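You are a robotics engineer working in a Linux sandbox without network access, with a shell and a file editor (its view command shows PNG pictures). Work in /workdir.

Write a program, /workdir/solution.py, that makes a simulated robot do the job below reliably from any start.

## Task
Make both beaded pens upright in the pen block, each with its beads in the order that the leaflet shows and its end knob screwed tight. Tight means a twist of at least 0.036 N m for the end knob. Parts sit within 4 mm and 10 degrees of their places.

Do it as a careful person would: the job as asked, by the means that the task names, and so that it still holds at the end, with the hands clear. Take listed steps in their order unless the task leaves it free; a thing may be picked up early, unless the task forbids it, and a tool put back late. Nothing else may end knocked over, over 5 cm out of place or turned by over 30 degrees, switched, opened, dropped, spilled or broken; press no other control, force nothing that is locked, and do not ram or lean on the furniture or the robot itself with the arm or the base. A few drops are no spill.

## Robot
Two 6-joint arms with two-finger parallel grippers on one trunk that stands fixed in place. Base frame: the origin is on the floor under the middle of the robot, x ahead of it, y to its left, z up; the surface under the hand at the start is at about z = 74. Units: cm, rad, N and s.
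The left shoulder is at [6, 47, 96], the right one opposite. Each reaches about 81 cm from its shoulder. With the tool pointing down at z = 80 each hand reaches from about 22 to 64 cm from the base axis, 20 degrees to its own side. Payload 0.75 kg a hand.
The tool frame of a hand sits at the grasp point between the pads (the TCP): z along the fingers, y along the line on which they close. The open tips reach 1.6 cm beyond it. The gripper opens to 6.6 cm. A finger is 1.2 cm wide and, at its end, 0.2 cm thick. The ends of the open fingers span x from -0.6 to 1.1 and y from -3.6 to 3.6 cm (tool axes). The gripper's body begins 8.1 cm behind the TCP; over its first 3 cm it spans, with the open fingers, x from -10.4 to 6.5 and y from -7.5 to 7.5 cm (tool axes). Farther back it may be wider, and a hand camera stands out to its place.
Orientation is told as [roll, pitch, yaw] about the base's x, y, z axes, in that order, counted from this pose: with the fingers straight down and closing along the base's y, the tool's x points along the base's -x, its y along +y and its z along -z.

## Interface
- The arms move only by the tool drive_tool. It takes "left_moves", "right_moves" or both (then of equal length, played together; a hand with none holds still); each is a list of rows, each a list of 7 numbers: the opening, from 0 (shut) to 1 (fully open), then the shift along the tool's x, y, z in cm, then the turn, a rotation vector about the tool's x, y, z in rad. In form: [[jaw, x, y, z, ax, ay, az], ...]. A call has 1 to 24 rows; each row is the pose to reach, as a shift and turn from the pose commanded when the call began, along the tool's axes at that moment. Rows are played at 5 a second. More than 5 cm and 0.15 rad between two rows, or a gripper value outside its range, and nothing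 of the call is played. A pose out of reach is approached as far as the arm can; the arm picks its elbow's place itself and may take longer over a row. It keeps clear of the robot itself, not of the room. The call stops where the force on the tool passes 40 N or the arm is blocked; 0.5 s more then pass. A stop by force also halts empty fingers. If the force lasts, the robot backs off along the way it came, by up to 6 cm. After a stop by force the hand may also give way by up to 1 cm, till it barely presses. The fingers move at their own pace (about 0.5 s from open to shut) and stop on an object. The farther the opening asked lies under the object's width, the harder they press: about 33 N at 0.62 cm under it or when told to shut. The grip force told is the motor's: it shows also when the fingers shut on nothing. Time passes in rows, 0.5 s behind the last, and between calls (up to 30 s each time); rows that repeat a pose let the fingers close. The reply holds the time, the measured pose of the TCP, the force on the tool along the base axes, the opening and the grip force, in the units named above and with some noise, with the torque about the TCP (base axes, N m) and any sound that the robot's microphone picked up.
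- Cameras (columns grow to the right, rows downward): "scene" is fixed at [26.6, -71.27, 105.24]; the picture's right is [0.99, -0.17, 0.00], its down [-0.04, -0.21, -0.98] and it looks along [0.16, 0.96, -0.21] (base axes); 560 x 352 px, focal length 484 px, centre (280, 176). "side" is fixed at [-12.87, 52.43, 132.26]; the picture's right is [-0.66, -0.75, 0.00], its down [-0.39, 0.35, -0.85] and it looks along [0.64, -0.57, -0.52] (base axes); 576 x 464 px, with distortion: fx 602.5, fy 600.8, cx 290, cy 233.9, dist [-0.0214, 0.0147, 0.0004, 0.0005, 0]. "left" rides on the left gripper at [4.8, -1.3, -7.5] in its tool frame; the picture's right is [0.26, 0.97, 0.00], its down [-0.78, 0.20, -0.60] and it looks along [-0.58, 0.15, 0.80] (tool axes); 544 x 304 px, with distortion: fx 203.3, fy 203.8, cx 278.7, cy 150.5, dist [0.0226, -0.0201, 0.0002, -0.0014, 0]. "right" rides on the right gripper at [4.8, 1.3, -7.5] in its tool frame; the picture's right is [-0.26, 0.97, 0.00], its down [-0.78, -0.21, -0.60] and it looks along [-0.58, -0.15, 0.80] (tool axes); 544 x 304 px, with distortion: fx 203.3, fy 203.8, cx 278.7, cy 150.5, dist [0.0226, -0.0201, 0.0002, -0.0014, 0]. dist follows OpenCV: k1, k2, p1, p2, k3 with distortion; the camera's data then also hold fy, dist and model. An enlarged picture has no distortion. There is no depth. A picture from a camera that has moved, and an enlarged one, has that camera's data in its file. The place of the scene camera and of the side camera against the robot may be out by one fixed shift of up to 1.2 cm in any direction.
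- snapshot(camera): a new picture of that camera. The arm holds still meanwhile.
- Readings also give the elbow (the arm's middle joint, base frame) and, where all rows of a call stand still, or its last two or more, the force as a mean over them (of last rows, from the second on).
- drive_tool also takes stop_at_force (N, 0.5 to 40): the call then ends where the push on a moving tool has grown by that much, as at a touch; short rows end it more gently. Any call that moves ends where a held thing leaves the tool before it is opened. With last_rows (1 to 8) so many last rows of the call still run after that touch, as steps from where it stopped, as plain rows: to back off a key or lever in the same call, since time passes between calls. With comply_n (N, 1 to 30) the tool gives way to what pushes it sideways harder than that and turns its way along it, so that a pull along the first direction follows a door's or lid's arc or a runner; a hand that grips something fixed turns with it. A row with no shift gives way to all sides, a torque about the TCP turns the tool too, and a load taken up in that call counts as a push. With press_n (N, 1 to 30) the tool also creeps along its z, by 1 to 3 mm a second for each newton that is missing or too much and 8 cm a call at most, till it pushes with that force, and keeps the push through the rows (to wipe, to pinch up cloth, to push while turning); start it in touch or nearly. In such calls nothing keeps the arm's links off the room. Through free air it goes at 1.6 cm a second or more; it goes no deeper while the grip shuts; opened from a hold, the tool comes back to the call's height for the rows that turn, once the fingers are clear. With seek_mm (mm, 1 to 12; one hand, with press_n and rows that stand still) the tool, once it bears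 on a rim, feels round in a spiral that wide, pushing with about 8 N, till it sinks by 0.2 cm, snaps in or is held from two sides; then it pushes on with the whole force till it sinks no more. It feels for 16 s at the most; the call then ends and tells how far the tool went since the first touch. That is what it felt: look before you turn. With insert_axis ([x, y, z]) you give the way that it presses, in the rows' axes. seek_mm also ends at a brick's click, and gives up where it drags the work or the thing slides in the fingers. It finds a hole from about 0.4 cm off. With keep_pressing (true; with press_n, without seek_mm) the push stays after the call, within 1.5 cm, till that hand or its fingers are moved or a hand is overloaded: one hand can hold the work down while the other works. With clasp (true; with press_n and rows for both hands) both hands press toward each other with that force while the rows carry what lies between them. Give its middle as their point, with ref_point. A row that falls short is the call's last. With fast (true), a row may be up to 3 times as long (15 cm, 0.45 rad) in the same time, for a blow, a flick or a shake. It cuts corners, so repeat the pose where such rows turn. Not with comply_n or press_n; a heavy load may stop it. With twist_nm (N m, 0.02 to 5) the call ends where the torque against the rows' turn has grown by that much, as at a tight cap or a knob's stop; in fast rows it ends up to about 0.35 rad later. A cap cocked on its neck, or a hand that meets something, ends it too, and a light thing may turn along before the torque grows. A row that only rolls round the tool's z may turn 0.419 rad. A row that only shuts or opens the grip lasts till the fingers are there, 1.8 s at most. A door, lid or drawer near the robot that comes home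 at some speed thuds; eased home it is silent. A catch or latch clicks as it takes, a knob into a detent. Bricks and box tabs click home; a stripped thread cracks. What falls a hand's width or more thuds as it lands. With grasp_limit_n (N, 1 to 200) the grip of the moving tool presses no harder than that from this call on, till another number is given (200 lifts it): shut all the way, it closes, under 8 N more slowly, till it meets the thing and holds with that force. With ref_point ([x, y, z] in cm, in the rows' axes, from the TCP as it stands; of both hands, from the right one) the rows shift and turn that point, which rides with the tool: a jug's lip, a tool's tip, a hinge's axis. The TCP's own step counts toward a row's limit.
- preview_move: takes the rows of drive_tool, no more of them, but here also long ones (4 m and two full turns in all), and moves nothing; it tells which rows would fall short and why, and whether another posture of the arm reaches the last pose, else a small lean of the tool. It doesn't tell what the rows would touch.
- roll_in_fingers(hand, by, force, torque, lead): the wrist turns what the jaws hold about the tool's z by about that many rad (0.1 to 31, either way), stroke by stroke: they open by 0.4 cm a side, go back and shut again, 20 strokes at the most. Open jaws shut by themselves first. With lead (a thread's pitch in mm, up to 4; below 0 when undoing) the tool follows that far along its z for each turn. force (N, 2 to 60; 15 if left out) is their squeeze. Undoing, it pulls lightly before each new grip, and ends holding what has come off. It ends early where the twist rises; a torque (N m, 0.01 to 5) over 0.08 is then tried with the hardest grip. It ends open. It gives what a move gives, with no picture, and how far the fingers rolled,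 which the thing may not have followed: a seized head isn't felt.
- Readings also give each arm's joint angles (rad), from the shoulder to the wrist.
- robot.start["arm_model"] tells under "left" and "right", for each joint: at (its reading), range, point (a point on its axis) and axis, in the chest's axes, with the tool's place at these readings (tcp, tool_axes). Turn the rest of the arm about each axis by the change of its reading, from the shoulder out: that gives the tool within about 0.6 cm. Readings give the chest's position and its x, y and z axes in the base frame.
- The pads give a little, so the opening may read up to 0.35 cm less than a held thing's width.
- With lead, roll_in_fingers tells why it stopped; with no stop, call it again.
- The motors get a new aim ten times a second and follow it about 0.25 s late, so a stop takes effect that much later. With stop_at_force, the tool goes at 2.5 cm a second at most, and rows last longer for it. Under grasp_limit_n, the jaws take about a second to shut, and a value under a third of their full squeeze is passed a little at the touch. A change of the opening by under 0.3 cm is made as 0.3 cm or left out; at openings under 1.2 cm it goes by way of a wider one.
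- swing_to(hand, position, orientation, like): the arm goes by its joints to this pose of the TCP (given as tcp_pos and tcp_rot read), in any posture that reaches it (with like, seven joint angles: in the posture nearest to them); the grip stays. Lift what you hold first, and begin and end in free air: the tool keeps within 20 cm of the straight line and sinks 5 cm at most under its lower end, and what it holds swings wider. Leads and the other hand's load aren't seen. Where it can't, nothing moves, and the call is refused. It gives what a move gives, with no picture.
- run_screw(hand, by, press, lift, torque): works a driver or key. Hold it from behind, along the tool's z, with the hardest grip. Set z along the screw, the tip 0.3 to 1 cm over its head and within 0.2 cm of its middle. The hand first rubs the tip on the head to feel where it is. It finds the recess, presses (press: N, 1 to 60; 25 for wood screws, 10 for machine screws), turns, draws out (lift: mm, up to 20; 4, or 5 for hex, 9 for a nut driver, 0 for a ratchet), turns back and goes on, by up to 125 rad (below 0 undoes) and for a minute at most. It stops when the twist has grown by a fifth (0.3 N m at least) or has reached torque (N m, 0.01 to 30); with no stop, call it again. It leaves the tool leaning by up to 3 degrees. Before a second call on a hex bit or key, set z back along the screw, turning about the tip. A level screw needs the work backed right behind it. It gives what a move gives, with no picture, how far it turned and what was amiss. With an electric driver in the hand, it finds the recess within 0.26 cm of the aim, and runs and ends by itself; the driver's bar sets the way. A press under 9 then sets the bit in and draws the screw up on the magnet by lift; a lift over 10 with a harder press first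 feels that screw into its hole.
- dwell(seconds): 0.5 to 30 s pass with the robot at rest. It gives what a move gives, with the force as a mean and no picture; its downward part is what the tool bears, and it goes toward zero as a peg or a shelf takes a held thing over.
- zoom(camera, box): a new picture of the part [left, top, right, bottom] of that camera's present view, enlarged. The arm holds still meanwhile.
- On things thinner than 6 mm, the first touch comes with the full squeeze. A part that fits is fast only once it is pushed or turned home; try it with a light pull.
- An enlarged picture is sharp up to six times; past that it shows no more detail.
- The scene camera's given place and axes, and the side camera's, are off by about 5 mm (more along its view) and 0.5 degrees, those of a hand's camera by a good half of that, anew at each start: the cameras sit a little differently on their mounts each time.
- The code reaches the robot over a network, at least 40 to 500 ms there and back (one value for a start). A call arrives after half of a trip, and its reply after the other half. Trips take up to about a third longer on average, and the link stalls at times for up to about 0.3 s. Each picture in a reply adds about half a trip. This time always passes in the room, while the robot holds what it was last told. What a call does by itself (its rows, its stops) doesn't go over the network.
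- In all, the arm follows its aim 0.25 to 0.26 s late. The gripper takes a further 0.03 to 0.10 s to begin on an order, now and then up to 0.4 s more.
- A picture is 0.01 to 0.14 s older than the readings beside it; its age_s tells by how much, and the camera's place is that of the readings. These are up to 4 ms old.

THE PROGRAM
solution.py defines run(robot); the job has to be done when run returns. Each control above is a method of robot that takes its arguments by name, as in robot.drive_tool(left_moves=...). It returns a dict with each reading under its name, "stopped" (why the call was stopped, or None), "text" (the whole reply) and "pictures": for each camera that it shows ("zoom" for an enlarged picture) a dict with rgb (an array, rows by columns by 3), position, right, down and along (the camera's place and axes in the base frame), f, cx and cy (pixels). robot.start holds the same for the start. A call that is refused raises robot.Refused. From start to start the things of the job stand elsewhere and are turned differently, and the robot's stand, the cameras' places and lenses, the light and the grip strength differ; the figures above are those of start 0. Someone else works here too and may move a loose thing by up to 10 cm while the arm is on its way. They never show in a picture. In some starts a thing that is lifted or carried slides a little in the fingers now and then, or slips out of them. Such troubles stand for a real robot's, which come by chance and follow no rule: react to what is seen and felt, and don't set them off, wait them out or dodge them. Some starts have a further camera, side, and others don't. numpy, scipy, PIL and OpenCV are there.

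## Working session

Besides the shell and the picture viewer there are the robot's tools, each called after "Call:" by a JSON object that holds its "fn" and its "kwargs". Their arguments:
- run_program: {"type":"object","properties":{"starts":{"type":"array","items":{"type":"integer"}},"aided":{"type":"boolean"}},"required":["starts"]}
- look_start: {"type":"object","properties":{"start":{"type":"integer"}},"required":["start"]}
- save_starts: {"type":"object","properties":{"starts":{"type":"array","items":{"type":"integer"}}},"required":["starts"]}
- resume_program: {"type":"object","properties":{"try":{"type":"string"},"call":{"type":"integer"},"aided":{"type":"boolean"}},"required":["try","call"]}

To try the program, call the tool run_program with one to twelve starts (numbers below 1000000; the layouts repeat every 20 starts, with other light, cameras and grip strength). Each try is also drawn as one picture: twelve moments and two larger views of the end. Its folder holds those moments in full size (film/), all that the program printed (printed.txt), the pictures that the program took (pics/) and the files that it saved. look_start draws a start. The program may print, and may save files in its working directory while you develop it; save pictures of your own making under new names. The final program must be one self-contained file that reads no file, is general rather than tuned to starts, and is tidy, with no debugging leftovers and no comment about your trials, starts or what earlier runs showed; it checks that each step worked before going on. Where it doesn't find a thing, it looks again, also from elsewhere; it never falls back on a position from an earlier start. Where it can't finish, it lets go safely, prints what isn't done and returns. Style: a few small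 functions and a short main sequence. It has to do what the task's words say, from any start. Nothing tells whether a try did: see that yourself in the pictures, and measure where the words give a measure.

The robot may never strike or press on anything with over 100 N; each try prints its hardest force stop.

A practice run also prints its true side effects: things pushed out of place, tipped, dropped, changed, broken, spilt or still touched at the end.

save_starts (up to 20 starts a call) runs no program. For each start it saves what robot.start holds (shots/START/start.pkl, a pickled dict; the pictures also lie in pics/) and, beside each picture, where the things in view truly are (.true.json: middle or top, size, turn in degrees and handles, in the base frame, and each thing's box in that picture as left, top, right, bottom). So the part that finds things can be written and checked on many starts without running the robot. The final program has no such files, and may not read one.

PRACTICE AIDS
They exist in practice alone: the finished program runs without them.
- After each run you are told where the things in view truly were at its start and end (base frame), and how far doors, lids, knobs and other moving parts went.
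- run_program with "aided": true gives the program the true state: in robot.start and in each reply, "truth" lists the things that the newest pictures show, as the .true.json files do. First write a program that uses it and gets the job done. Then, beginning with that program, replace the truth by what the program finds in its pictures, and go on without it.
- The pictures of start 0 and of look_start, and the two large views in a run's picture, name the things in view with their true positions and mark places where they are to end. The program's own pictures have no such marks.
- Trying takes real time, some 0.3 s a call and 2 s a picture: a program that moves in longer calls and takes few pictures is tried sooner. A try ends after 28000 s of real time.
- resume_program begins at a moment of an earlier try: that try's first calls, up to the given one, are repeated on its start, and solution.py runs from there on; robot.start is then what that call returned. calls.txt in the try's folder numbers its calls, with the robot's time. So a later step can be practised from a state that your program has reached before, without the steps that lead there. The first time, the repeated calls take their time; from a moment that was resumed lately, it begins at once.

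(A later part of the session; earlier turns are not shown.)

```bash
cd /workdir; sed -n 320,340p dev/core.py; cat dev/map.py; cat dev/plan.py | head -220
```

```text
    def look(self, point=None, radius=None):
        """A picture from the hand's camera: all of it, or enlarged on a ball around a point."""
        if point is None:
            picture = self.robot.snapshot(camera=self.name)['pictures'][self.name]
        else:
            whole = View(self, self.picture, self.q)
            height, width = whole.rgb.shape[:2]
            ball = whole.project(point + radius * np.vstack([whole.axes.T[:2], -whole.axes.T[:2]]))
            half = max(np.ptp(ball[:, 1]), np.ptp(ball[:, 0]) * height / width, height / 6) / 2
            half = np.array([width / height, 1]) * min(half, height / 2.2)
            middle = np.clip(ball.mean(0), half, [width, height] - half)
            box = [int(round(v)) for v in (*middle - half, *middle + half)]
            picture = self.robot.zoom(camera=self.name, box=box)['pictures']['zoom']
        axes = camera_axes(picture) @ self.mount[1].T
        q = self.read_joints(picture['position'] - self.camera_shift - axes @ self.mount[0], axes)
        return View(self, picture, q if np.abs(q - self.q).max() < .05 else self.q)


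# ---------------------------------------------------------------- pictures



# ---------------------------------------------------------------- the table from above

TABLE, BOARD, CELL = 74.0, 74.9, .2
XS, YS = np.arange(16, 84, CELL), np.arange(-56, 56, CELL)
CELLS = lattice(XS, YS).reshape(len(XS), len(YS), 2)
STENCIL = CELL * np.arange(-75, 76)


def cell(points):
    """The index into a map of the table at some points."""
    return tuple(np.clip(np.rint((points[..., k] - axis[0]) / CELL).astype(int), 0, len(axis) - 1) for k, axis in enumerate((XS, YS)))


def disc(radius):
    reach = np.arange(-int(radius / CELL + .5), int(radius / CELL + .5) + 1)
    return (np.hypot(*np.meshgrid(reach, reach)) <= radius / CELL + .3).astype(np.uint8)


def sample(view, image, points):
    """What an image of a view shows at some points; NaN outside it and where the black hands hide them."""
    hands = cv2.morphologyEx((view.rgb.max(2) < 70).astype(np.uint8), cv2.MORPH_OPEN, np.ones((15, 15)), borderValue=0)
    image = image.astype(np.float32)
    image[cv2.dilate(hands, np.ones((9, 9))) > 0] = np.nan
    pixels = view.project(points).reshape(*points.shape[:2], 2).astype(np.float32)
    return cv2.remap(image, pixels, None, cv2.INTER_LINEAR, borderValue=(np.nan,) * 4)


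def level(z):
    return np.dstack([CELLS, np.full(CELLS.shape[:2], z)])


def mosaic(views, z):
    """The plane at a height as most views show it."""
    stack = np.sort([sample(v, v.rgb, level(z)) for v in views], 0)
    middle = np.isfinite(stack).sum(0, keepdims=True) // 2
    return np.nan_to_num(np.take_along_axis(stack, middle, 0)[0])


def carve(views):
    """How high things may stand: all that no two views see the table through."""
    ground, coarse, heights = mosaic(views, TABLE), CELLS[::3, ::3], np.arange(TABLE + .6, TABLE + 22, .7)
    points = np.concatenate([np.dstack([coarse, np.full(coarse.shape[:2], z)]) for z in heights])
    clear, seen = np.zeros((2, *points.shape[:2]))
    for view in views:
        change = np.log(sample(view, view.rgb, level(TABLE)) + 10) - np.log(ground + 10)
        change = np.abs(change - np.nanmedian(change[::4, ::4], (0, 1))).max(2)
        change = cv2.dilate(np.nan_to_num(change, nan=-1), np.ones((3, 3)))
        drop = (view.place[2] - TABLE) / np.maximum(view.place[2] - points[..., 2:], 1e-3)
        feet = (view.place[:2] + (points[..., :2] - view.place[:2]) * drop - CELLS[0, 0]) / CELL
        behind = cv2.remap(change, feet[..., ::-1].astype(np.float32), None, cv2.INTER_NEAREST, borderValue=-1)
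        seen += behind >= 0
        clear += (behind >= 0) & (behind < .13)
    solid = ((seen >= 3) & (clear < np.maximum(2, .2 * seen))).reshape(len(heights), *coarse.shape[:2])
    top = TABLE + .7 * np.cumprod(solid, 0).sum(0)
    return cv2.resize(top, None, fx=3, fy=3, interpolation=cv2.INTER_NEAREST)[1:len(XS) + 1, 1:len(YS) + 1]


def slopes(points):
    """The heights of steep slopes, as the leaflet's, that lead up to some points; strays don't count."""
    cones = points[:, 2] - 2.1 * norm(CELLS[1::4, 1::4, None] - points[:, :2], axis=3)
    third = np.sort(np.dstack([cones, np.full((*cones.shape[:2], 3), TABLE)]), 2)[..., -3]
    return cv2.resize(third.astype(np.float32), (len(YS), len(XS)))


def average(maps):
    """The mean of the views' maps, a little less where few views see a place."""
    return (np.nansum(maps, 0) / (np.isfinite(maps).sum(0) + .5)).astype(np.float32)


def coloured(views, colour, z):
    """The share of the views that show a colour at each place of a plane."""
    return average([sample(v, likeness(v.rgb, colour), level(z)) for v in views])


def gleaming(views, radius, z):
    """The share of the views that show a bright spot of some size at each place of a plane."""
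    maps = []
    for view in views:
        tone = sample(view, cv2.GaussianBlur(np.log(view.rgb[..., 0] + 10.0), (0, 0), .7), level(z))
        spot, around = (cv2.morphologyEx(np.nan_to_num(tone, nan=9), cv2.MORPH_OPEN, disc(k * radius)) for k in (.5, 1.35))
        maps.append(np.tanh((spot - around) / .1) + 0 * tone)
    return average(maps)


def stencil(image, yaw, regions):
    """At each place, a weighted sum of a map's means over some regions around it."""
    u, v = (lattice(STENCIL, STENCIL) @ about(2, yaw)[:2, :2]).T.reshape(2, len(STENCIL), -1)
    kernel = sum(weight * mask / mask.sum() for weight, mask in regions(u, v))
    rim = min(np.flatnonzero(kernel.any(0))[0], np.flatnonzero(kernel.any(1))[0])
    return cv2.filter2D(image, -1, kernel[rim:len(kernel) - rim, rim:len(kernel) - rim].astype(np.float32))


def find_oblong(image, length, width, holes=()):
    """The best place for a rectangle in a map: its score, its centre and its axes."""
    def regions(u, v):
        outside = np.maximum(np.abs(u) - length / 2, np.abs(v) - width / 2)
        return [(1, outside < -.1), (-.5, np.abs(outside - .9) < .5)] + [(-.25, np.hypot(u - at, v) < .5) for at in holes]

    yaw = 0
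    for step in (.1, .012):
        yaw = max(yaw + step * np.arange(-16, 16) if step > .05 else yaw + step * np.arange(-6, 7),
                  key=lambda angle: stencil(image, angle, regions).max())
    score = stencil(image, yaw, regions)
    return score.max(), CELLS[np.unravel_index(score.argmax(), score.shape)], about(2, yaw)


def blobs(image, radius, inside=1, outside=-1):
    return stencil(image, 0, lambda u, v: [(inside, np.hypot(u, v) < .85 * radius), (outside, np.abs(np.hypot(u, v) - radius - .7) < .3)])


def summits(score, least):
    """The cells of a map's local maxima, best first."""
    return sorted(map(tuple, np.argwhere((score >= cv2.dilate(score, disc(1.0))) & (score > least))), key=lambda at: -score[at])


def find_spots(views, name, levels, mat):
    """The places that look most like a bead or a knob, best first; levels are heights with maps of where it may be."""
    colour, radius = ('white', .55) if name == 'knob' else (name, RADIUS[name])
    backdrop = dict(white=-.4, gold=.2).get(colour, 0) * coloured(views, 'wood', BOARD) + .2 * (mat - 1) * (name == 'knob')
    scores = []
    for z, free in levels:
        share = coloured(views, colour, z)
        score = blobs(share, radius) + blobs(backdrop.astype(np.float32), radius, 0, 1)
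        if name == 'white':
            score = np.maximum(score, blobs(share * gleaming(views, radius, z), .9, 1, -2))
        scores.append(score * free)
    best = np.argmax(scores, 0)
    return [np.append(CELLS[at], levels[best[at]][0]) for at in summits(np.max(scores, 0), .2)]


# ---------------------------------------------------------------- the things of the job

# The beads of each pen from the barrel up, as the leaflet shows them.
LEAFLET = {'pink': ['purple', 'gold', 'white', 'green', 'red'], 'teal': ['yellow', 'blue', 'orange', 'gold', 'pink']}
BLOCK_TOP, PEN_END, COLLAR, SUNK = 77.8, 8.15, .38, 3.2


class Thing:
    """A bead or a knob, with its centre, if that is known, and its axes, z along the bore."""

    def __init__(self, name, centre=None, axes=np.eye(3)):
        self.name, self.centre, self.axes = name, centre, axes

    def __str__(self):
        return 'knob' if self.name == 'knob' else f'{self.name} bead'

    def shape(self):
        return BEADS[self.name]

    def point(self, z):
        return self.centre + z * self.axes[:, 2]

    def pieces(self):
        """The corners of its convex pieces, in its own frame."""
        return [BEADS[self.name][0][0]]

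    def footprint(self, margin=0.0):
        """How high it stands at each place of the table; 0 where it is not."""
        heights = np.zeros(CELLS.shape[:2], np.float32)
        for corners in sorted((self.centre + c @ self.axes.T for c in self.pieces()), key=lambda c: c[:, 2].max()):
            cv2.fillConvexPoly(heights, cv2.convexHull(np.stack(cell(corners)[::-1], 1).astype(np.int32)), corners[:, 2].max())
        return cv2.dilate(heights, disc(margin))


class Block(Thing):
    def pieces(self):
        return [lattice([-7, 7], [-3.3, 3.3], [-3.8, 0])]

    def hole(self, pen):
        return self.centre + (4 if pen.name == 'pink' else -4) * self.axes[:, 0]

    def stand(self, pen):
        return self.hole(pen) + (PEN_END - SUNK) * UP


class Pen(Thing):
    """A pen, with z toward the end of its rod."""

    def __init__(self, name, centre=None, axes=np.eye(3), beads=()):
        super().__init__(name, centre, axes)
        self.beads = list(beads)
        self.standing = self.has_lain = self.capped = self.closed = False

    def __str__(self):
        return f'{self.name} pen'

    def shape(self):
        low = SUNK - PEN_END if self.standing else -6.85
        barrel = [(lathe([(.56, a), (.56, b)], 16), self.name, weight, 0) for a, b, weight in ((low, -.1, 1), (low, low + 1, .5), (-1.1, -.1, .5))]
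        return barrel + [(lathe([(.15, .6), (.15, 3)], 12), None, .3, 0)] * (not self.beads)

    def seat(self, count):
        """How far along the pen the bead of some number sits."""
        return COLLAR + 2 * sum(HALF[name] for name in LEAFLET[self.name][:count]) + HALF[LEAFLET[self.name][count]]

    def stack(self):
        """The shapes of the beads on it."""
        return [(BEADS[name][0][0] + self.seat(k) * UP, name, 1, 0) for k, name in enumerate(self.beads)]

    def bare(self):
        """How much of its rod the beads leave free."""
        return PEN_END - COLLAR - 2 * sum(HALF[name] for name in self.beads)

    def whole(self):
        rod = lathe([(.15, PEN_END - self.bare()), (.15, PEN_END)], 12)
        return self.shape() + self.stack() + [(rod, None, self.bare() / 4, 0)]

    def end(self):
        """The shape of the free end of its rod, about the tip; with the last bead, once little of the rod is left."""
        rod = [(lathe([(.15, -min(self.bare(), length)), (.15, -.2), (.065, 0)], 12), None, 1, 0) for length in (2.5, .45)]
        last = [(corners - PEN_END * UP, *looks) for corners, *looks in self.stack()[4:]]
        return rod + [(lathe([(.065, 0)], 12), None, .6, 1)] + last

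    def pieces(self):
        shaft = [lathe([(.6 if z < 0 else .3, z + dz) for dz in (0, 1.63)], 8) for z in np.arange(-5, 5) * 1.63]
        return shaft + [piece[0] for piece in self.stack()] + [KNOB[0][0] + 8.5 * UP] * self.capped


# ---------------------------------------------------------------- room to move

def hand_balls(opening):
    """Balls that fill a hand: x, y, z and radius in the tool's frame."""
    depth, across, side = lattice(np.arange(0, 8.6, .6), np.linspace(0, 1, 5), [-1, 1]).T
    flare = np.minimum(depth, 7.2)
    radius = .125 + .16 * flare
    low, high = -.2 - .4 * flare + radius, .85 + .36 * flare - radius
    fingers = np.stack([low + across * (high - low), side * (opening / 2 + radius), 1.58 - depth, radius - .1 * (depth < 2)], 1)
    return np.vstack([fingers, lattice([-1.5, 1.5], np.linspace(-6, 6, 7), [-9.6], [2]), lattice([4.8], [-1.3, 1.3], [-8.5], [2]),
                      lattice([-5, -8.4], [-.8, .8], [-10], [2.7]), lattice([0], [0], [-13, -16, -19, -22], [4.2])])


def arm_balls(arm, q, opening, loaded):
    """The centres of balls that fill a hand, its load and its forearm in many postures, and their radii."""
    balls = hand_balls(opening)
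    if loaded and arm.held:
        balls = np.vstack([balls, [(*arm.hold[0] + arm.hold[1] @ c.mean(0), .85 * norm(c - c.mean(0), axis=1).max()) for c in arm.held.pieces()]])
    place, axes = arm.pose(q)
    wrist = place - arm.links[2] * axes[..., 2]
    forearm = wrist[:, None] + np.linspace(.2, 1, 5)[:, None] * (arm.elbow(q) - wrist)[:, None]
    return np.hstack([place[:, None] + balls[:, :3] @ axes.transpose(0, 2, 1), forearm]), np.append(balls[:, 3], [4.5] * 5)


class Room:
    """The free space above a map of heights."""
    RINGS = np.array([0, .2, .4, .8, 1.4, 2.2, 3.2, 4.4, 6, 8])

    def __init__(self, heights):
        layers = [heights - np.float32(.2)]
        for step in np.diff(self.RINGS):
            layers.append(cv2.dilate(layers[-1], disc(step)))
        self.layers = np.dstack(layers)
        self.reaches = np.r_[0, (self.RINGS[1:] + self.RINGS[:-1]) / 2].astype(np.float32)

    def distance(self, points):
        above = points[..., 2:].astype(np.float32) - self.layers[cell(points)]
        return np.where(above[..., 0] < 0, above[..., 0], np.hypot(self.reaches, np.maximum(above, 0)).min(-1))

    def tightness(self, arm, q, opening, margin=.35, loaded=False):
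        """For many postures: 0 where the arm has room to spare, 1 where it touches something or may spill beads."""
        points, radii = arm_balls(arm, q, opening, loaded)
        wanted = margin + np.clip(.15 * (norm(points[0] - arm.pose(q[0])[0], axis=1) - 1.5), 0, 1.6)
        tight = (1 - (self.distance(points) - radii) / wanted).max(1).clip(0)
        if loaded and isinstance(arm.held, Pen) and arm.held.beads and not arm.held.capped:
            return np.maximum(tight, (np.arccos(.999 * arm.carried(q)[1][:, 2, 2]) / 1.65) ** 1.5)
        return tight

    def cost(self, arm, places, axes, opening, **options):
        """How awkward or tight it is to put the tool at many poses; endless where it cannot be done."""
        q = arm.joints_for(places, axes)
        cost, good = np.full(len(q), np.inf), np.isfinite(q[:, 0])
        if good.any():
            tight = self.tightness(arm, q[good], opening, **options)
            cost[good] = np.where(tight < 1, arm.strain(q[good]) + 5 * tight ** 2, np.inf)
        return cost


def travel(room, arm, goal, rest=1):
    """Moves an arm to some joint readings, by way of raised poses where the direct way is not clear."""
    def ways_out(q):
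        place, axes = arm.pose(q)
        inward = unit((arm.shoulder - place) * [1, 1, 0])
        vias = arm.joints_for(place + lattice([0, 5, 11, 18], [0, 8]) @ [UP, inward], axes)
        return np.vstack([q, vias[1:][np.isfinite(vias[1:, 0])]])

    def legs(starts, ends):
        path = starts[:, None, None] + np.linspace(0, 1, 17)[:, None] * (ends[None] - starts[:, None])[:, :, None]
        tight = room.tightness(arm, path.reshape(-1, 6), max(arm.opening, arm.width), 2.5, True).reshape(path.shape[:3])
        length = norm(np.diff(arm.pose(path)[0], axis=2), axis=3).sum(2) + 5 * np.abs(path[:, :, -1] - path[:, :, 0]).max(2)
        return length * (1 + 15 * (tight ** 2).mean(2)) + 1000 * (tight.max(2) - limit).clip(0) + 1e4 * (tight.max(2) > max(limit, 1))

    limit = max(.6, room.tightness(arm, np.array([arm.q, goal]), max(arm.opening, arm.width), 2.5, True).max() + .03)
    outs, ins = ways_out(arm.q), ways_out(goal)
    total = legs(outs[:1], outs).T + legs(outs, ins) + legs(ins, ins[:1]).T
    i, j = np.unravel_index(total.argmin(), total.shape)
    if not total[i, j] < 1e4:
        raise Trouble(f'the {arm.name} arm has no clear way')
    arm.follow([outs[i]] * 2 * int(i > 0) + [ins[j]] * 2 * int(j > 0) + [goal], rest=rest)


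HEADINGS = np.arange(36) * np.pi / 18


def attitudes(headings, leans):
    heading, lean = lattice(headings, leans).T
    return attitude(heading, lean), lean


def alike(rays, others):
    """How little some lines of sight add to others: most if they run together, least if they cross from above."""
    return 12 * (.75 - np.arccos((rays @ others.T).clip(-1, 1))).clip(0) ** 2 + 2 * np.cos(bearing(rays)[:, None] - bearing(others)) ** 2


def vantage(room, arm, point, radius, slope, others=()):
    """Takes a hand's camera to a clear view of a point, some way off the vertical and apart from other places."""
    axes = np.tile(attitudes(HEADINGS, np.arange(-.3, 1.3, .15))[0], (2, 1, 1))
    back = np.repeat([0, 6], len(axes) // 2) + 4.5 + 1.5 * radius
    places = point - np.einsum('nij,nj->ni', axes, np.stack([3.7 - .25 * back, np.full(len(back), -3 * arm.side), back], 1))
    rays = unit(places + axes @ arm.mount[0] - point)
    sight = room.distance(point + np.arange(2.5, 12)[:, None] * rays[:, None]).min(1)
    cost = (room.cost(arm, places, axes, max(arm.opening, arm.width), margin=2, loaded=True) + .15 * back + 4 * (np.arccos(rays[:, 2]) - slope) ** 2
            + 15 * (1.1 - sight).clip(0) + .3 * np.nan_to_num(np.abs(arm.joints_for(places, axes) - arm.q).max(1)))
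    if len(others):
        cost += alike(rays, unit(np.array(others) - point)).sum(1)
    elif np.isfinite(cost).any():
        cost += .9 * (alike(rays, rays) + cost).min(1)
    if not np.isfinite(cost.min()):
        raise Trouble(f'the {arm.name} arm cannot look at {point.round(1)}')
    travel(room, arm, arm.joints_for(places[cost.argmin()], axes[cost.argmin()]), rest=3)


def peek(room, arm, point, radius, slope, others=()):
    vantage(room, arm, point, radius, slope, others)
    return arm.look(point, radius)


# ---------------------------------------------------------------- the bench

# x, y (toward the arm's own side), z, heading (toward the other side), lean
LOOKOUTS = [(30, 16, 104, .0, .0), (30, 22, 98, -.7, .1), (40, 22, 104, -.3, -.15), (45, 20, 93, .3, .55), (42, 14, 104, 1.3, .0),
            (42, 6, 92, .9, .5), (36, 2, 100, .1, .25), (34, -4, 94, .7, .6), (28, 0, 104, .9, .1), (27, 6, 92, -.2, .3),
            (27, 14, 90, .8, .75), (24, 14, 102, .4, -.1)]
PARK = (24, 36, 104, .3, 0)


class Bench:
    """The two arms and what stands on the table."""

    def __init__(self, robot):
```

```bash
cd /workdir; cat dev/plan.py | tail -n +221; sed -n 1,250p dev/act.py
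```

```text
        self.arms = []
        self.arms += [Arm(robot, name, self.arms) for name in ('left', 'right')]
        self.holder = None      # the arm that holds a pen still for the other
        self.block, self.pens = Block('block'), [Pen(name) for name in LEAFLET]
        self.loose = [Thing(name) for name in 'purple green red blue pink orange yellow gold gold white knob knob'.split()]
        self.tall = np.where(CELLS[..., 0] < 17.4, 84.5, TABLE).astype(np.float32)      # at first, the robot's own body
        self.fixed = self.tall
        self.mat, self.front, self.surveys, self.calibrated = None, None, 0, False

    def things(self, without=()):
        """The things whose places are known and that are in no hand."""
        absent = [*without, *(arm.held for arm in self.arms)]
        return [thing for thing in (self.block, *self.pens, *self.loose) if thing.centre is not None and thing not in absent]

    def room(self, without=(), more=()):
        maps = [self.fixed] + [thing.footprint() for thing in [*self.things(without), *more]]
        if self.holder:
            maps.append(np.zeros_like(self.fixed))
            points, radii = arm_balls(self.holder, self.holder.q[None], self.holder.width, True)
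            for point, radius in sorted(zip(points[0], radii), key=lambda b: b[0][2] + b[1]):
                cv2.circle(maps[-1], [int(i) for i in cell(point)[::-1]], int(radius / CELL), point[2] + radius, -1)
        return Room(np.maximum.reduce(maps))

    def next_part(self, pen):
        name = (LEAFLET[pen.name] + ['knob'])[len(pen.beads)]
        return next(part for part in self.loose if part.name == name)

    def finished_pens(self):
        return [Pen(pen.name, self.block.stand(pen), beads=LEAFLET[pen.name]) for pen in self.pens]

    def pose_of(self, pen):
        """The centre and the axes of a pen that is held still or stands in the block."""
        return self.holder.carried() if self.holder and self.holder.held is pen else (self.block.stand(pen), np.eye(3))

    def on_pen(self, pen, height):
        centre, axes = self.pose_of(pen)
        return centre + height * axes[:, 2]

    def move_block(self, centre):
        self.block.centre = centre
        for pen in self.pens:
            if pen.standing:
                pen.centre, pen.axes = self.block.stand(pen), np.eye(3)

    def nearest(self, point):
        return self.arms[int(point[1] < 0)]

    def lookout(self, arm, x, y, z, heading, lean):
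        return arm.joints_for(np.array([x, arm.side * y, z], float), attitude(-arm.side * heading, lean))

    def park(self, *arms):
        for arm in arms:
            if np.abs(arm.q - self.lookout(arm, *PARK)).max() > .1:
                travel(self.room(), arm, self.lookout(arm, *PARK))

    def use(self, arm):
        """Gets the other arm out of the way, unless it holds a pen for this one."""
        self.park(*(other for other in self.arms if other not in (arm, self.holder)))
        return arm

    def two_looks(self, arm, point, radius, slope):
        """Enlarged pictures of a point from two sides."""
        room = self.room()
        first = peek(room, self.use(arm), point, radius, slope)
        return [first, peek(room, arm, point, radius, slope, [first.place])]

    def survey(self):
        """Pictures of the table from all the lookouts that are clear, which lie a little elsewhere each time."""
        views, room, (ahead, aside) = [], self.room(), 3 * np.sin(self.surveys * np.array([1, 2]))
        self.surveys += 1
        for arm, (x, y, z, heading, lean) in itertools.product(self.arms, LOOKOUTS):
            for q in (self.lookout(arm, x + ahead, y + aside, z + lift, heading, lean) for lift in (0, 8)):
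                if np.isfinite(q[0]) and room.tightness(arm, q[None], max(arm.opening, arm.width), 2.5, True)[0] < .3:
                    travel(room, self.use(arm), q, rest=3)
                    views.append(arm.look())
                    break
        return views

    def look_around(self):
        """Finds the things of the job that are in no hand, and maps all else; gives the pictures."""
        views = self.survey()
        if not self.calibrated:
            points = calibrate(self.arms, views)
            self.tall, self.calibrated = np.maximum(self.tall, slopes(points[points[:, 2] > TABLE + 4.5])), True
            self.find_mat(views)
        self.take_stock(views)
        return views

    def take_stock(self, views):
        self.find_block(views)
        for part in self.loose:
            part.centre, part.axes = None, np.eye(3)
        held = [arm.held for arm in self.arms]
        for pen in self.pens:
            if pen not in held:
                self.find_pen(views, pen)
        for part in self.loose:
            if part not in held:
                part.centre = next(iter(self.find_loose(views, part)), None)
        self.map_rest(views)

    def find_mat(self, views):
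        ground = np.log(mosaic(views, TABLE) + 10)
        tint = ground[..., ::2] - ground[..., 1:2]
        middle = (slice(*np.searchsorted(XS, [32, 60])), slice(*np.searchsorted(YS, [-10, 20])))
        self.mat = (np.abs(tint - np.median(tint[middle], (0, 1))).max(2) < .06).astype(np.float32)
        self.front = XS[np.argmax(self.mat[:, middle[1]].mean(1) > .6)]

    def find_block(self, views):
        """Keeps what is known of the block from close up, unless it has been moved."""
        score, centre, axes = find_oblong(coloured(views, 'white', BLOCK_TOP - .1), 14, 6.6, (-4, 4))
        if score < .3:
            raise Trouble('the pen block is not to be seen')
        before = self.block.axes[:, 0] if any(pen.standing for pen in self.pens) else (0, 1, 0)
        self.block.axes = axes @ about(2, np.pi * (axes[:, 0] @ before < 0))
        moved = self.block.centre is None or norm(centre - self.block.centre[:2]) > .5
        self.move_block(np.append(centre, BLOCK_TOP) if moved else self.block.centre)

    def find_pen(self, views, pen):
        """Finds a pen that lies, and takes it to point away from the robot; if none lies, it is taken to stand in its hole."""
        slim = {z: cv2.morphologyEx(coloured(views, pen.name, z), cv2.MORPH_TOPHAT, disc(1.2)) for z in (TABLE + 2.2, TABLE + .8)}
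        score, barrel, axes, z = max(((*find_oblong(slim[z], 6.7, 1.0), z) for z in slim), key=lambda f: f[0])
        pen.standing = bool(score < .5)
        pen.axes = np.eye(3) if pen.standing else axes @ about(2, np.pi * (axes[0, 0] < 0)) @ about(1, -np.pi / 2)
        pen.centre = self.block.stand(pen) if pen.standing else np.append(barrel, z) + 3.5 * pen.axes[:, 2]

    def find_loose(self, views, part):
        """The likeliest places of a bead or a knob, away from all other things."""
        taken = sum(thing.footprint(.7) for thing in self.things([part, self.block]))
        free = (taken == 0) & (XS[:, None] > self.front) & (self.tall < TABLE + 3)
        levels = [(TABLE + z, free & (self.block.footprint(.3) == 0)) for z in ((1.2, 2.1) if part.name == 'knob' else (.9, 1.9))]
        if part.name not in ('white', 'knob'):
            levels.append((BLOCK_TOP + .9, free & (self.block.footprint() > 0)))
        return find_spots(views, part.name, levels, self.mat)

    def map_rest(self, views):
        """Maps the heights of the bead board with its pegs, and of whatever else stands up from the table."""
        wood = coloured(views, 'wood', BOARD)
        _, centre, axes = find_oblong(wood, 25, 10.4)
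        local = np.abs((CELLS - centre) @ axes[:2, :2])
        pegs = np.min([norm(local - (along, 2.6), axis=2) for along in (0, 5, 10)], 0) < .25
        known = sum(thing.footprint(4 if thing in self.pens else 2) for thing in self.things()) > 0
        known |= (local < (14, 6.7)).all(2) | (XS[:, None] < self.front + 1.5)
        wooden = (local < (12.5, 5.2)).all(2) | (cv2.erode(wood, disc(.4)) > .6) & (XS[:, None] > self.front)
        heights = self.tall, np.where(known, TABLE, carve(views)), np.where(wooden, BOARD + .9 * pegs, TABLE)
        self.fixed = np.maximum.reduce(heights).astype(np.float32)


# ---------------------------------------------------------------- choosing grasps

LEANS = np.arange(-4, 7) * .15
GRASPS = attitudes(HEADINGS, LEANS)[0]
ALL_GRASPS = np.vstack([GRASPS @ about(2, spin) for spin in (0, -.45, .45, -.8, .8)])
FINGERTIP = np.array([.32, 0, 1.7])
SQUEEZE = 25
STROKE = 2.7        # the last joint rolls between plus and minus this to turn a knob
PEN_LEANS = np.arange(-.55, -.1, .07)
PEN_PAD, PEN_GRIP = np.array([.3, 0, .9]), -1.8      # where a pen lies in the tool's frame; where on the pen
BEAD_PAD, KNOB_PAD = np.array([.35, 0, 1.25]), np.array([.05, 0, 1.35])
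MOST_LEAN = .02, .02, .02, .023, .05      # rad, round by round; at .023 a knob is 4 mm off the hole's axis
KNOB_HIGH, KNOB_LOW = 8.65, 8.3     # where a knob sits along its pen as its thread catches, and when it is tight


def pad(part):
    """Where a part is to lie in the tool's frame; a knob, on the axis about which the hand rolls."""
    return KNOB_PAD if part.name == 'knob' else BEAD_PAD


def gape(part):
    return 2 * RADIUS[part.name] + .9


def above_floor(places, axes, floor, opening):
    """Raises poses of the tool till the open fingertips are off the surface below."""
    lowest = places[:, 2] + axes[:, 2] @ FINGERTIP - np.abs(axes[:, 2, :2]) @ [.52, opening / 2]
    return places + (floor + .15 - lowest).clip(0)[:, None] * UP


def grasps(room, arm, part, axes):
    """The tool's places on a loose part in some attitudes, and their costs."""
    floor = part.centre[2] - (HALF if part.axes[2, 2] > .97 else RADIUS)[part.name]
    floor = BLOCK_TOP if floor > BLOCK_TOP - .5 else min(floor, BOARD + .1)
    wanted, closing = part.centre - axes @ pad(part), axes[:, :, 1] @ part.axes
    places = above_floor(wanted, axes, floor, gape(part))
    cost = room.cost(arm, places, axes, gape(part)) + .3 * room.cost(arm, places + 3.5 * UP, axes, gape(part))
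    if part.name in ('green', 'yellow'):
        cost += 1.5 * np.cos(3 * bearing(closing)) ** 2
    return places, cost + 3 * closing[:, 2] ** 2 + np.abs(axes[:, 2, 1]) * (5 + 30 * (places - wanted)[:, 2])


def by_lean(cost):
    return cost.reshape(len(HEADINGS), -1).min(0)


def tilts(part, axes, bores):
    """How far from upright a part is in each of some attitudes, for each way its bore may lie in the hand."""
    rise = axes[:, 2] @ bores.T
    return np.arccos((rise if part.name == 'knob' else np.abs(rise)).clip(-1, 1))


def free_spots(bench, room):
    """Some places on the mat with nothing near, from the middle outward."""
    clear = (room.layers[..., 6] < TABLE + .1) & (cv2.erode(cv2.dilate(bench.mat, disc(.3)), disc(2)) > 0) & (XS[:, None] > bench.front + 3)
    spots = CELLS[::12, ::12][clear[::12, ::12]]
    return spots[np.argsort(norm(spots - [37, 0], axis=1))[:40:3]]


def choose(bench, part, onward, aside):
    """The best arm, place and axes to grasp a part with, and a spot to take it to first, if it needs one.

    onward tells for each arm what each of the LEANS costs in the work that the part is fetched for.
    """
    room, room_later = bench.room([part]), bench.room([part], bench.finished_pens())
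    picks = {arm: grasps(room, arm, part, ALL_GRASPS) for arm in bench.arms}
    options = [(1e9, None, 0, None)]
    for arm, work in onward.items() if part.axes[2, 2] > .97 and not aside else ():
        total = picks[arm][1][:len(GRASPS)] + np.tile(work, len(HEADINGS))
        options.append((total.min(), arm, total.argmin(), None))
    askew = tilts(part, GRASPS[:len(LEANS)], part.axes[:, 2] @ ALL_GRASPS)
    for spot in free_spots(bench, room_later) if min(o[0] for o in options) > 3.5 else ():
        there = Thing(part.name, np.append(spot, TABLE + HALF[part.name]))
        puts = {arm: by_lean(grasps(room_later, arm, there, GRASPS)[1]) for arm in bench.arms}
        later = 2.5 + min((puts[arm] + work).min() for arm, work in onward.items())
        for arm in bench.arms:
            total = picks[arm][1] + (puts[arm][:, None] + 5 * askew ** 2).min(0) + later
            options.append((total.min(), arm, total.argmin(), spot))
    _, arm, best, spot = min(options, key=lambda o: o[0])
    return (arm, picks[arm][0][best], ALL_GRASPS[best], spot) if arm else (None,) * 4


def upright_poses(arm, centre):
    """The tool's places and axes, all round, that hold its thing upright at a point."""
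    axes = about(2, HEADINGS) @ righting(arm.hold[1][:, 2])
    return centre - axes @ arm.hold[0], axes


def best_upright(room, arm, centres, opening):
    """The best axes in which to hold a thing upright on its way through some points."""
    cost = sum(room.cost(arm, *upright_poses(arm, centre), opening) for centre in centres)
    if not np.isfinite(cost.min()):
        raise Trouble(f'the {arm.name} arm cannot hold the {arm.held} upright at {centres[0].round(1)}')
    return upright_poses(arm, centres[0])[1][cost.argmin()]


# ---------------------------------------------------------------- looking closely

def examine(bench, arm, part):
    """Looks at a loose part from several sides till its place and its bore are clear; tells whether it is there."""
    views, shape = bench.two_looks(arm, part.centre, 2.2, .5), part.shape()
    while True:
        centre, axes = fit_loose(views, part.name, part.centre)
        outline, ends = scores(views, shape[:1], centre, axes), scores(views, shape[1:], centre, axes)
        seen = (outline + ends).mean() > .52 if part.name == 'knob' else outline.max() > .27
        if not seen or not .3 < centre[2] - TABLE < (3 if part.centre[2] < BLOCK_TOP else 5.4):
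            return False
        part.centre, part.axes = centre, axes
        if len(views) == 4 or outline.min() > .55 * outline.max() and ends.max() > .25:
            return outline[-2:].max() > .1
        views.append(peek(bench.room(), arm, centre, 2.2, .8, [view.place for view in views]))


def whereabouts(bench, part):
    """Puts a loose part where it was last seen, then at each of its likeliest places in a new look around."""
    if part.centre is not None:
        yield
    views = bench.look_around()
    for spot in bench.find_loose(views, part)[:4]:
        part.centre, part.axes = spot, np.eye(3)
        bench.map_rest(views)
        yield


def locate(bench, part, plan):
    """Finds a loose part; gives the arm that saw it."""
    for _ in whereabouts(bench, part):
        arm = plan()[0] or bench.nearest(part.centre)
        if norm(part.centre - arm.shoulder) < 80 and examine(bench, arm, part):
            return arm
    raise Trouble(f'the {part} is not to be found')


def fit_held(arm, shape, point, radius, swing):
    """Finds the thing in a hand near where it should be, or farther off if it shows much better there.

    Gives how far it lies from there across the camera's line of sight and along it, and its axes.
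    """
    view = arm.look(point, radius)
    centre, axes = arm.carried(view.q)
    ray = unit(point - view.place)
    across = unit(np.cross(arm.pose()[1][:, 1], ray))
    frame = np.array([across, np.cross(ray, across), ray]).T
    near, far = (fit([view], shape, centre, axes, [shift, .05, .2], [k * swing, k * swing, .25], frame) for shift, k in ((.08, 1), (.3, 8)))
    found, axes, score = far if far[2] > max(near[2] + .1, .3) else near
    if score < .1 or arm.shut:
        raise Trouble(f'the {arm.held} is not as it should be in the hand')
    along = ray * ((found - centre) @ ray)
    return found - centre - along, along, axes


def check_pen_hold(arm):
    """Sees how a pen lies between the fingers."""
    centre, axes = arm.carried()
    across, along, axes = fit_held(arm, arm.held.shape(), centre - 3.5 * axes[:, 2], 5, .025)
    arm.take(arm.held, centre + across + along * (1 if norm(across) > .4 else .25), axes)


def check_hold(arm):
    """Sees where a bead or a knob lies between the fingers; a small shift is only partly believed."""
    centre, axes = arm.carried()
    across, along, _ = fit_held(arm, [piece for piece in arm.held.shape() if not piece[3]], centre, 1.4, 0)
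    arm.take(arm.held, centre + (across + along if norm(across) > .15 else .6 * across), axes)


# ---------------------------------------------------------------- taking and putting down

def come_down(arm, point, place, axes, below=0.0, **options):
    """Brings a point of the tool straight down to where it is at a pose, or below; tells whether nothing held it up."""
    arm.follow([arm.reach(place + 1.5 * UP, axes)], pace=1)
    return arm.sink(point, place + axes @ point, below, **options)


def touch_down(arm, place, axes):
    if not come_down(arm, FINGERTIP, place, axes, slack=.2) and arm.pose()[0][2] > place[2] + .5:
        raise Trouble(f'the {arm.name} hand has met something on its way down')


def grasp(arm, thing):
    """Shuts the fingers on a thing, which centres it between them."""
    opening = arm.opening
    arm.grip(0, SQUEEZE)
    if arm.shut or arm.width > opening - .3:
        raise Trouble(f'the fingers did not close on the {thing}')
    arm.take(thing, thing.centre, thing.axes)
    arm.hold[0][1] = 0


def pick(bench, arm, thing, place, axes, opening):
    arm.opening = opening
    travel(bench.room(), bench.use(arm), arm.reach(place + 3.5 * UP, axes))
    touch_down(arm, place, axes)
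    grasp(arm, thing)
    arm.glide(arm.pose()[0] + 3.2 * UP, axes)


def back_off(bench, arm):
    """Takes a hand clear of its work, and opens it unless it holds something."""
    if arm.held and arm.shut:
        arm.release(3.2)
    elif not arm.held and not arm.opening:
        arm.grip(3.2)
    place, axes = arm.pose()
    ends = [bench.on_pen(pen, PEN_END) for pen in bench.pens if pen is not arm.held]
    ends = [end[2] + 4.5 for end in ends if norm((end - place)[:2]) < 3]
    rise = max([4 * (place[2] < 90), *(ends - place[2])])
    if rise > 1:
        sideways = ends and not arm.held and axes[2, 2] > -.5
        arm.glide(place + (UP - 5 * axes[:, 2] if sideways else rise * UP), axes, pace=1.2, rest=2, touching=True)


def put_down(bench, arm, spot):
    """Sets the bead or knob in a hand on the mat, as nearly upright as the hand can."""
    part, room = arm.held, bench.room()
    bore = arm.hold[1][:, 2]
    axes = np.vstack([GRASPS, *(about(2, HEADINGS) @ righting(sign * bore) for sign in (1, -1))])
    askew = tilts(part, axes, bore)
    height = TABLE + .08 + np.where(askew < .15, HALF[part.name], RADIUS[part.name])
    places = np.c_[np.tile(spot, (len(axes), 1)), height] - axes @ arm.hold[0]
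    places = above_floor(places, axes, TABLE, gape(part))
    cost = room.cost(arm, places, axes, gape(part)) + 10 * askew ** 2
    place, axes = places[cost.argmin()], axes[cost.argmin()]
    travel(room, arm, arm.reach(place + 3.5 * UP, axes))
    touch_down(arm, place, axes)
    arm.release(gape(part) + .4)
    arm.glide(place + 4 * UP, axes)
    part.axes = np.eye(3)


def fetch(bench, part, onward, aside=False):
    """Takes a part up for some work, by way of a free spot if it lies askew or out of the way; gives the arm.

    With aside, it is only taken to such a spot.
    """
    plan = lambda: choose(bench, part, onward, aside)
    for _ in range(6):
        looked = locate(bench, part, plan)
        arm, place, axes, spot = plan()
        if arm is None:
            break
        if arm is looked:
            pick(bench, arm, part, place, axes, gape(part))
            if spot is not None:
                put_down(bench, arm, spot)
            if spot is None or aside:
                return arm
    raise Trouble(f'there is no way to take the {part} upright')
```

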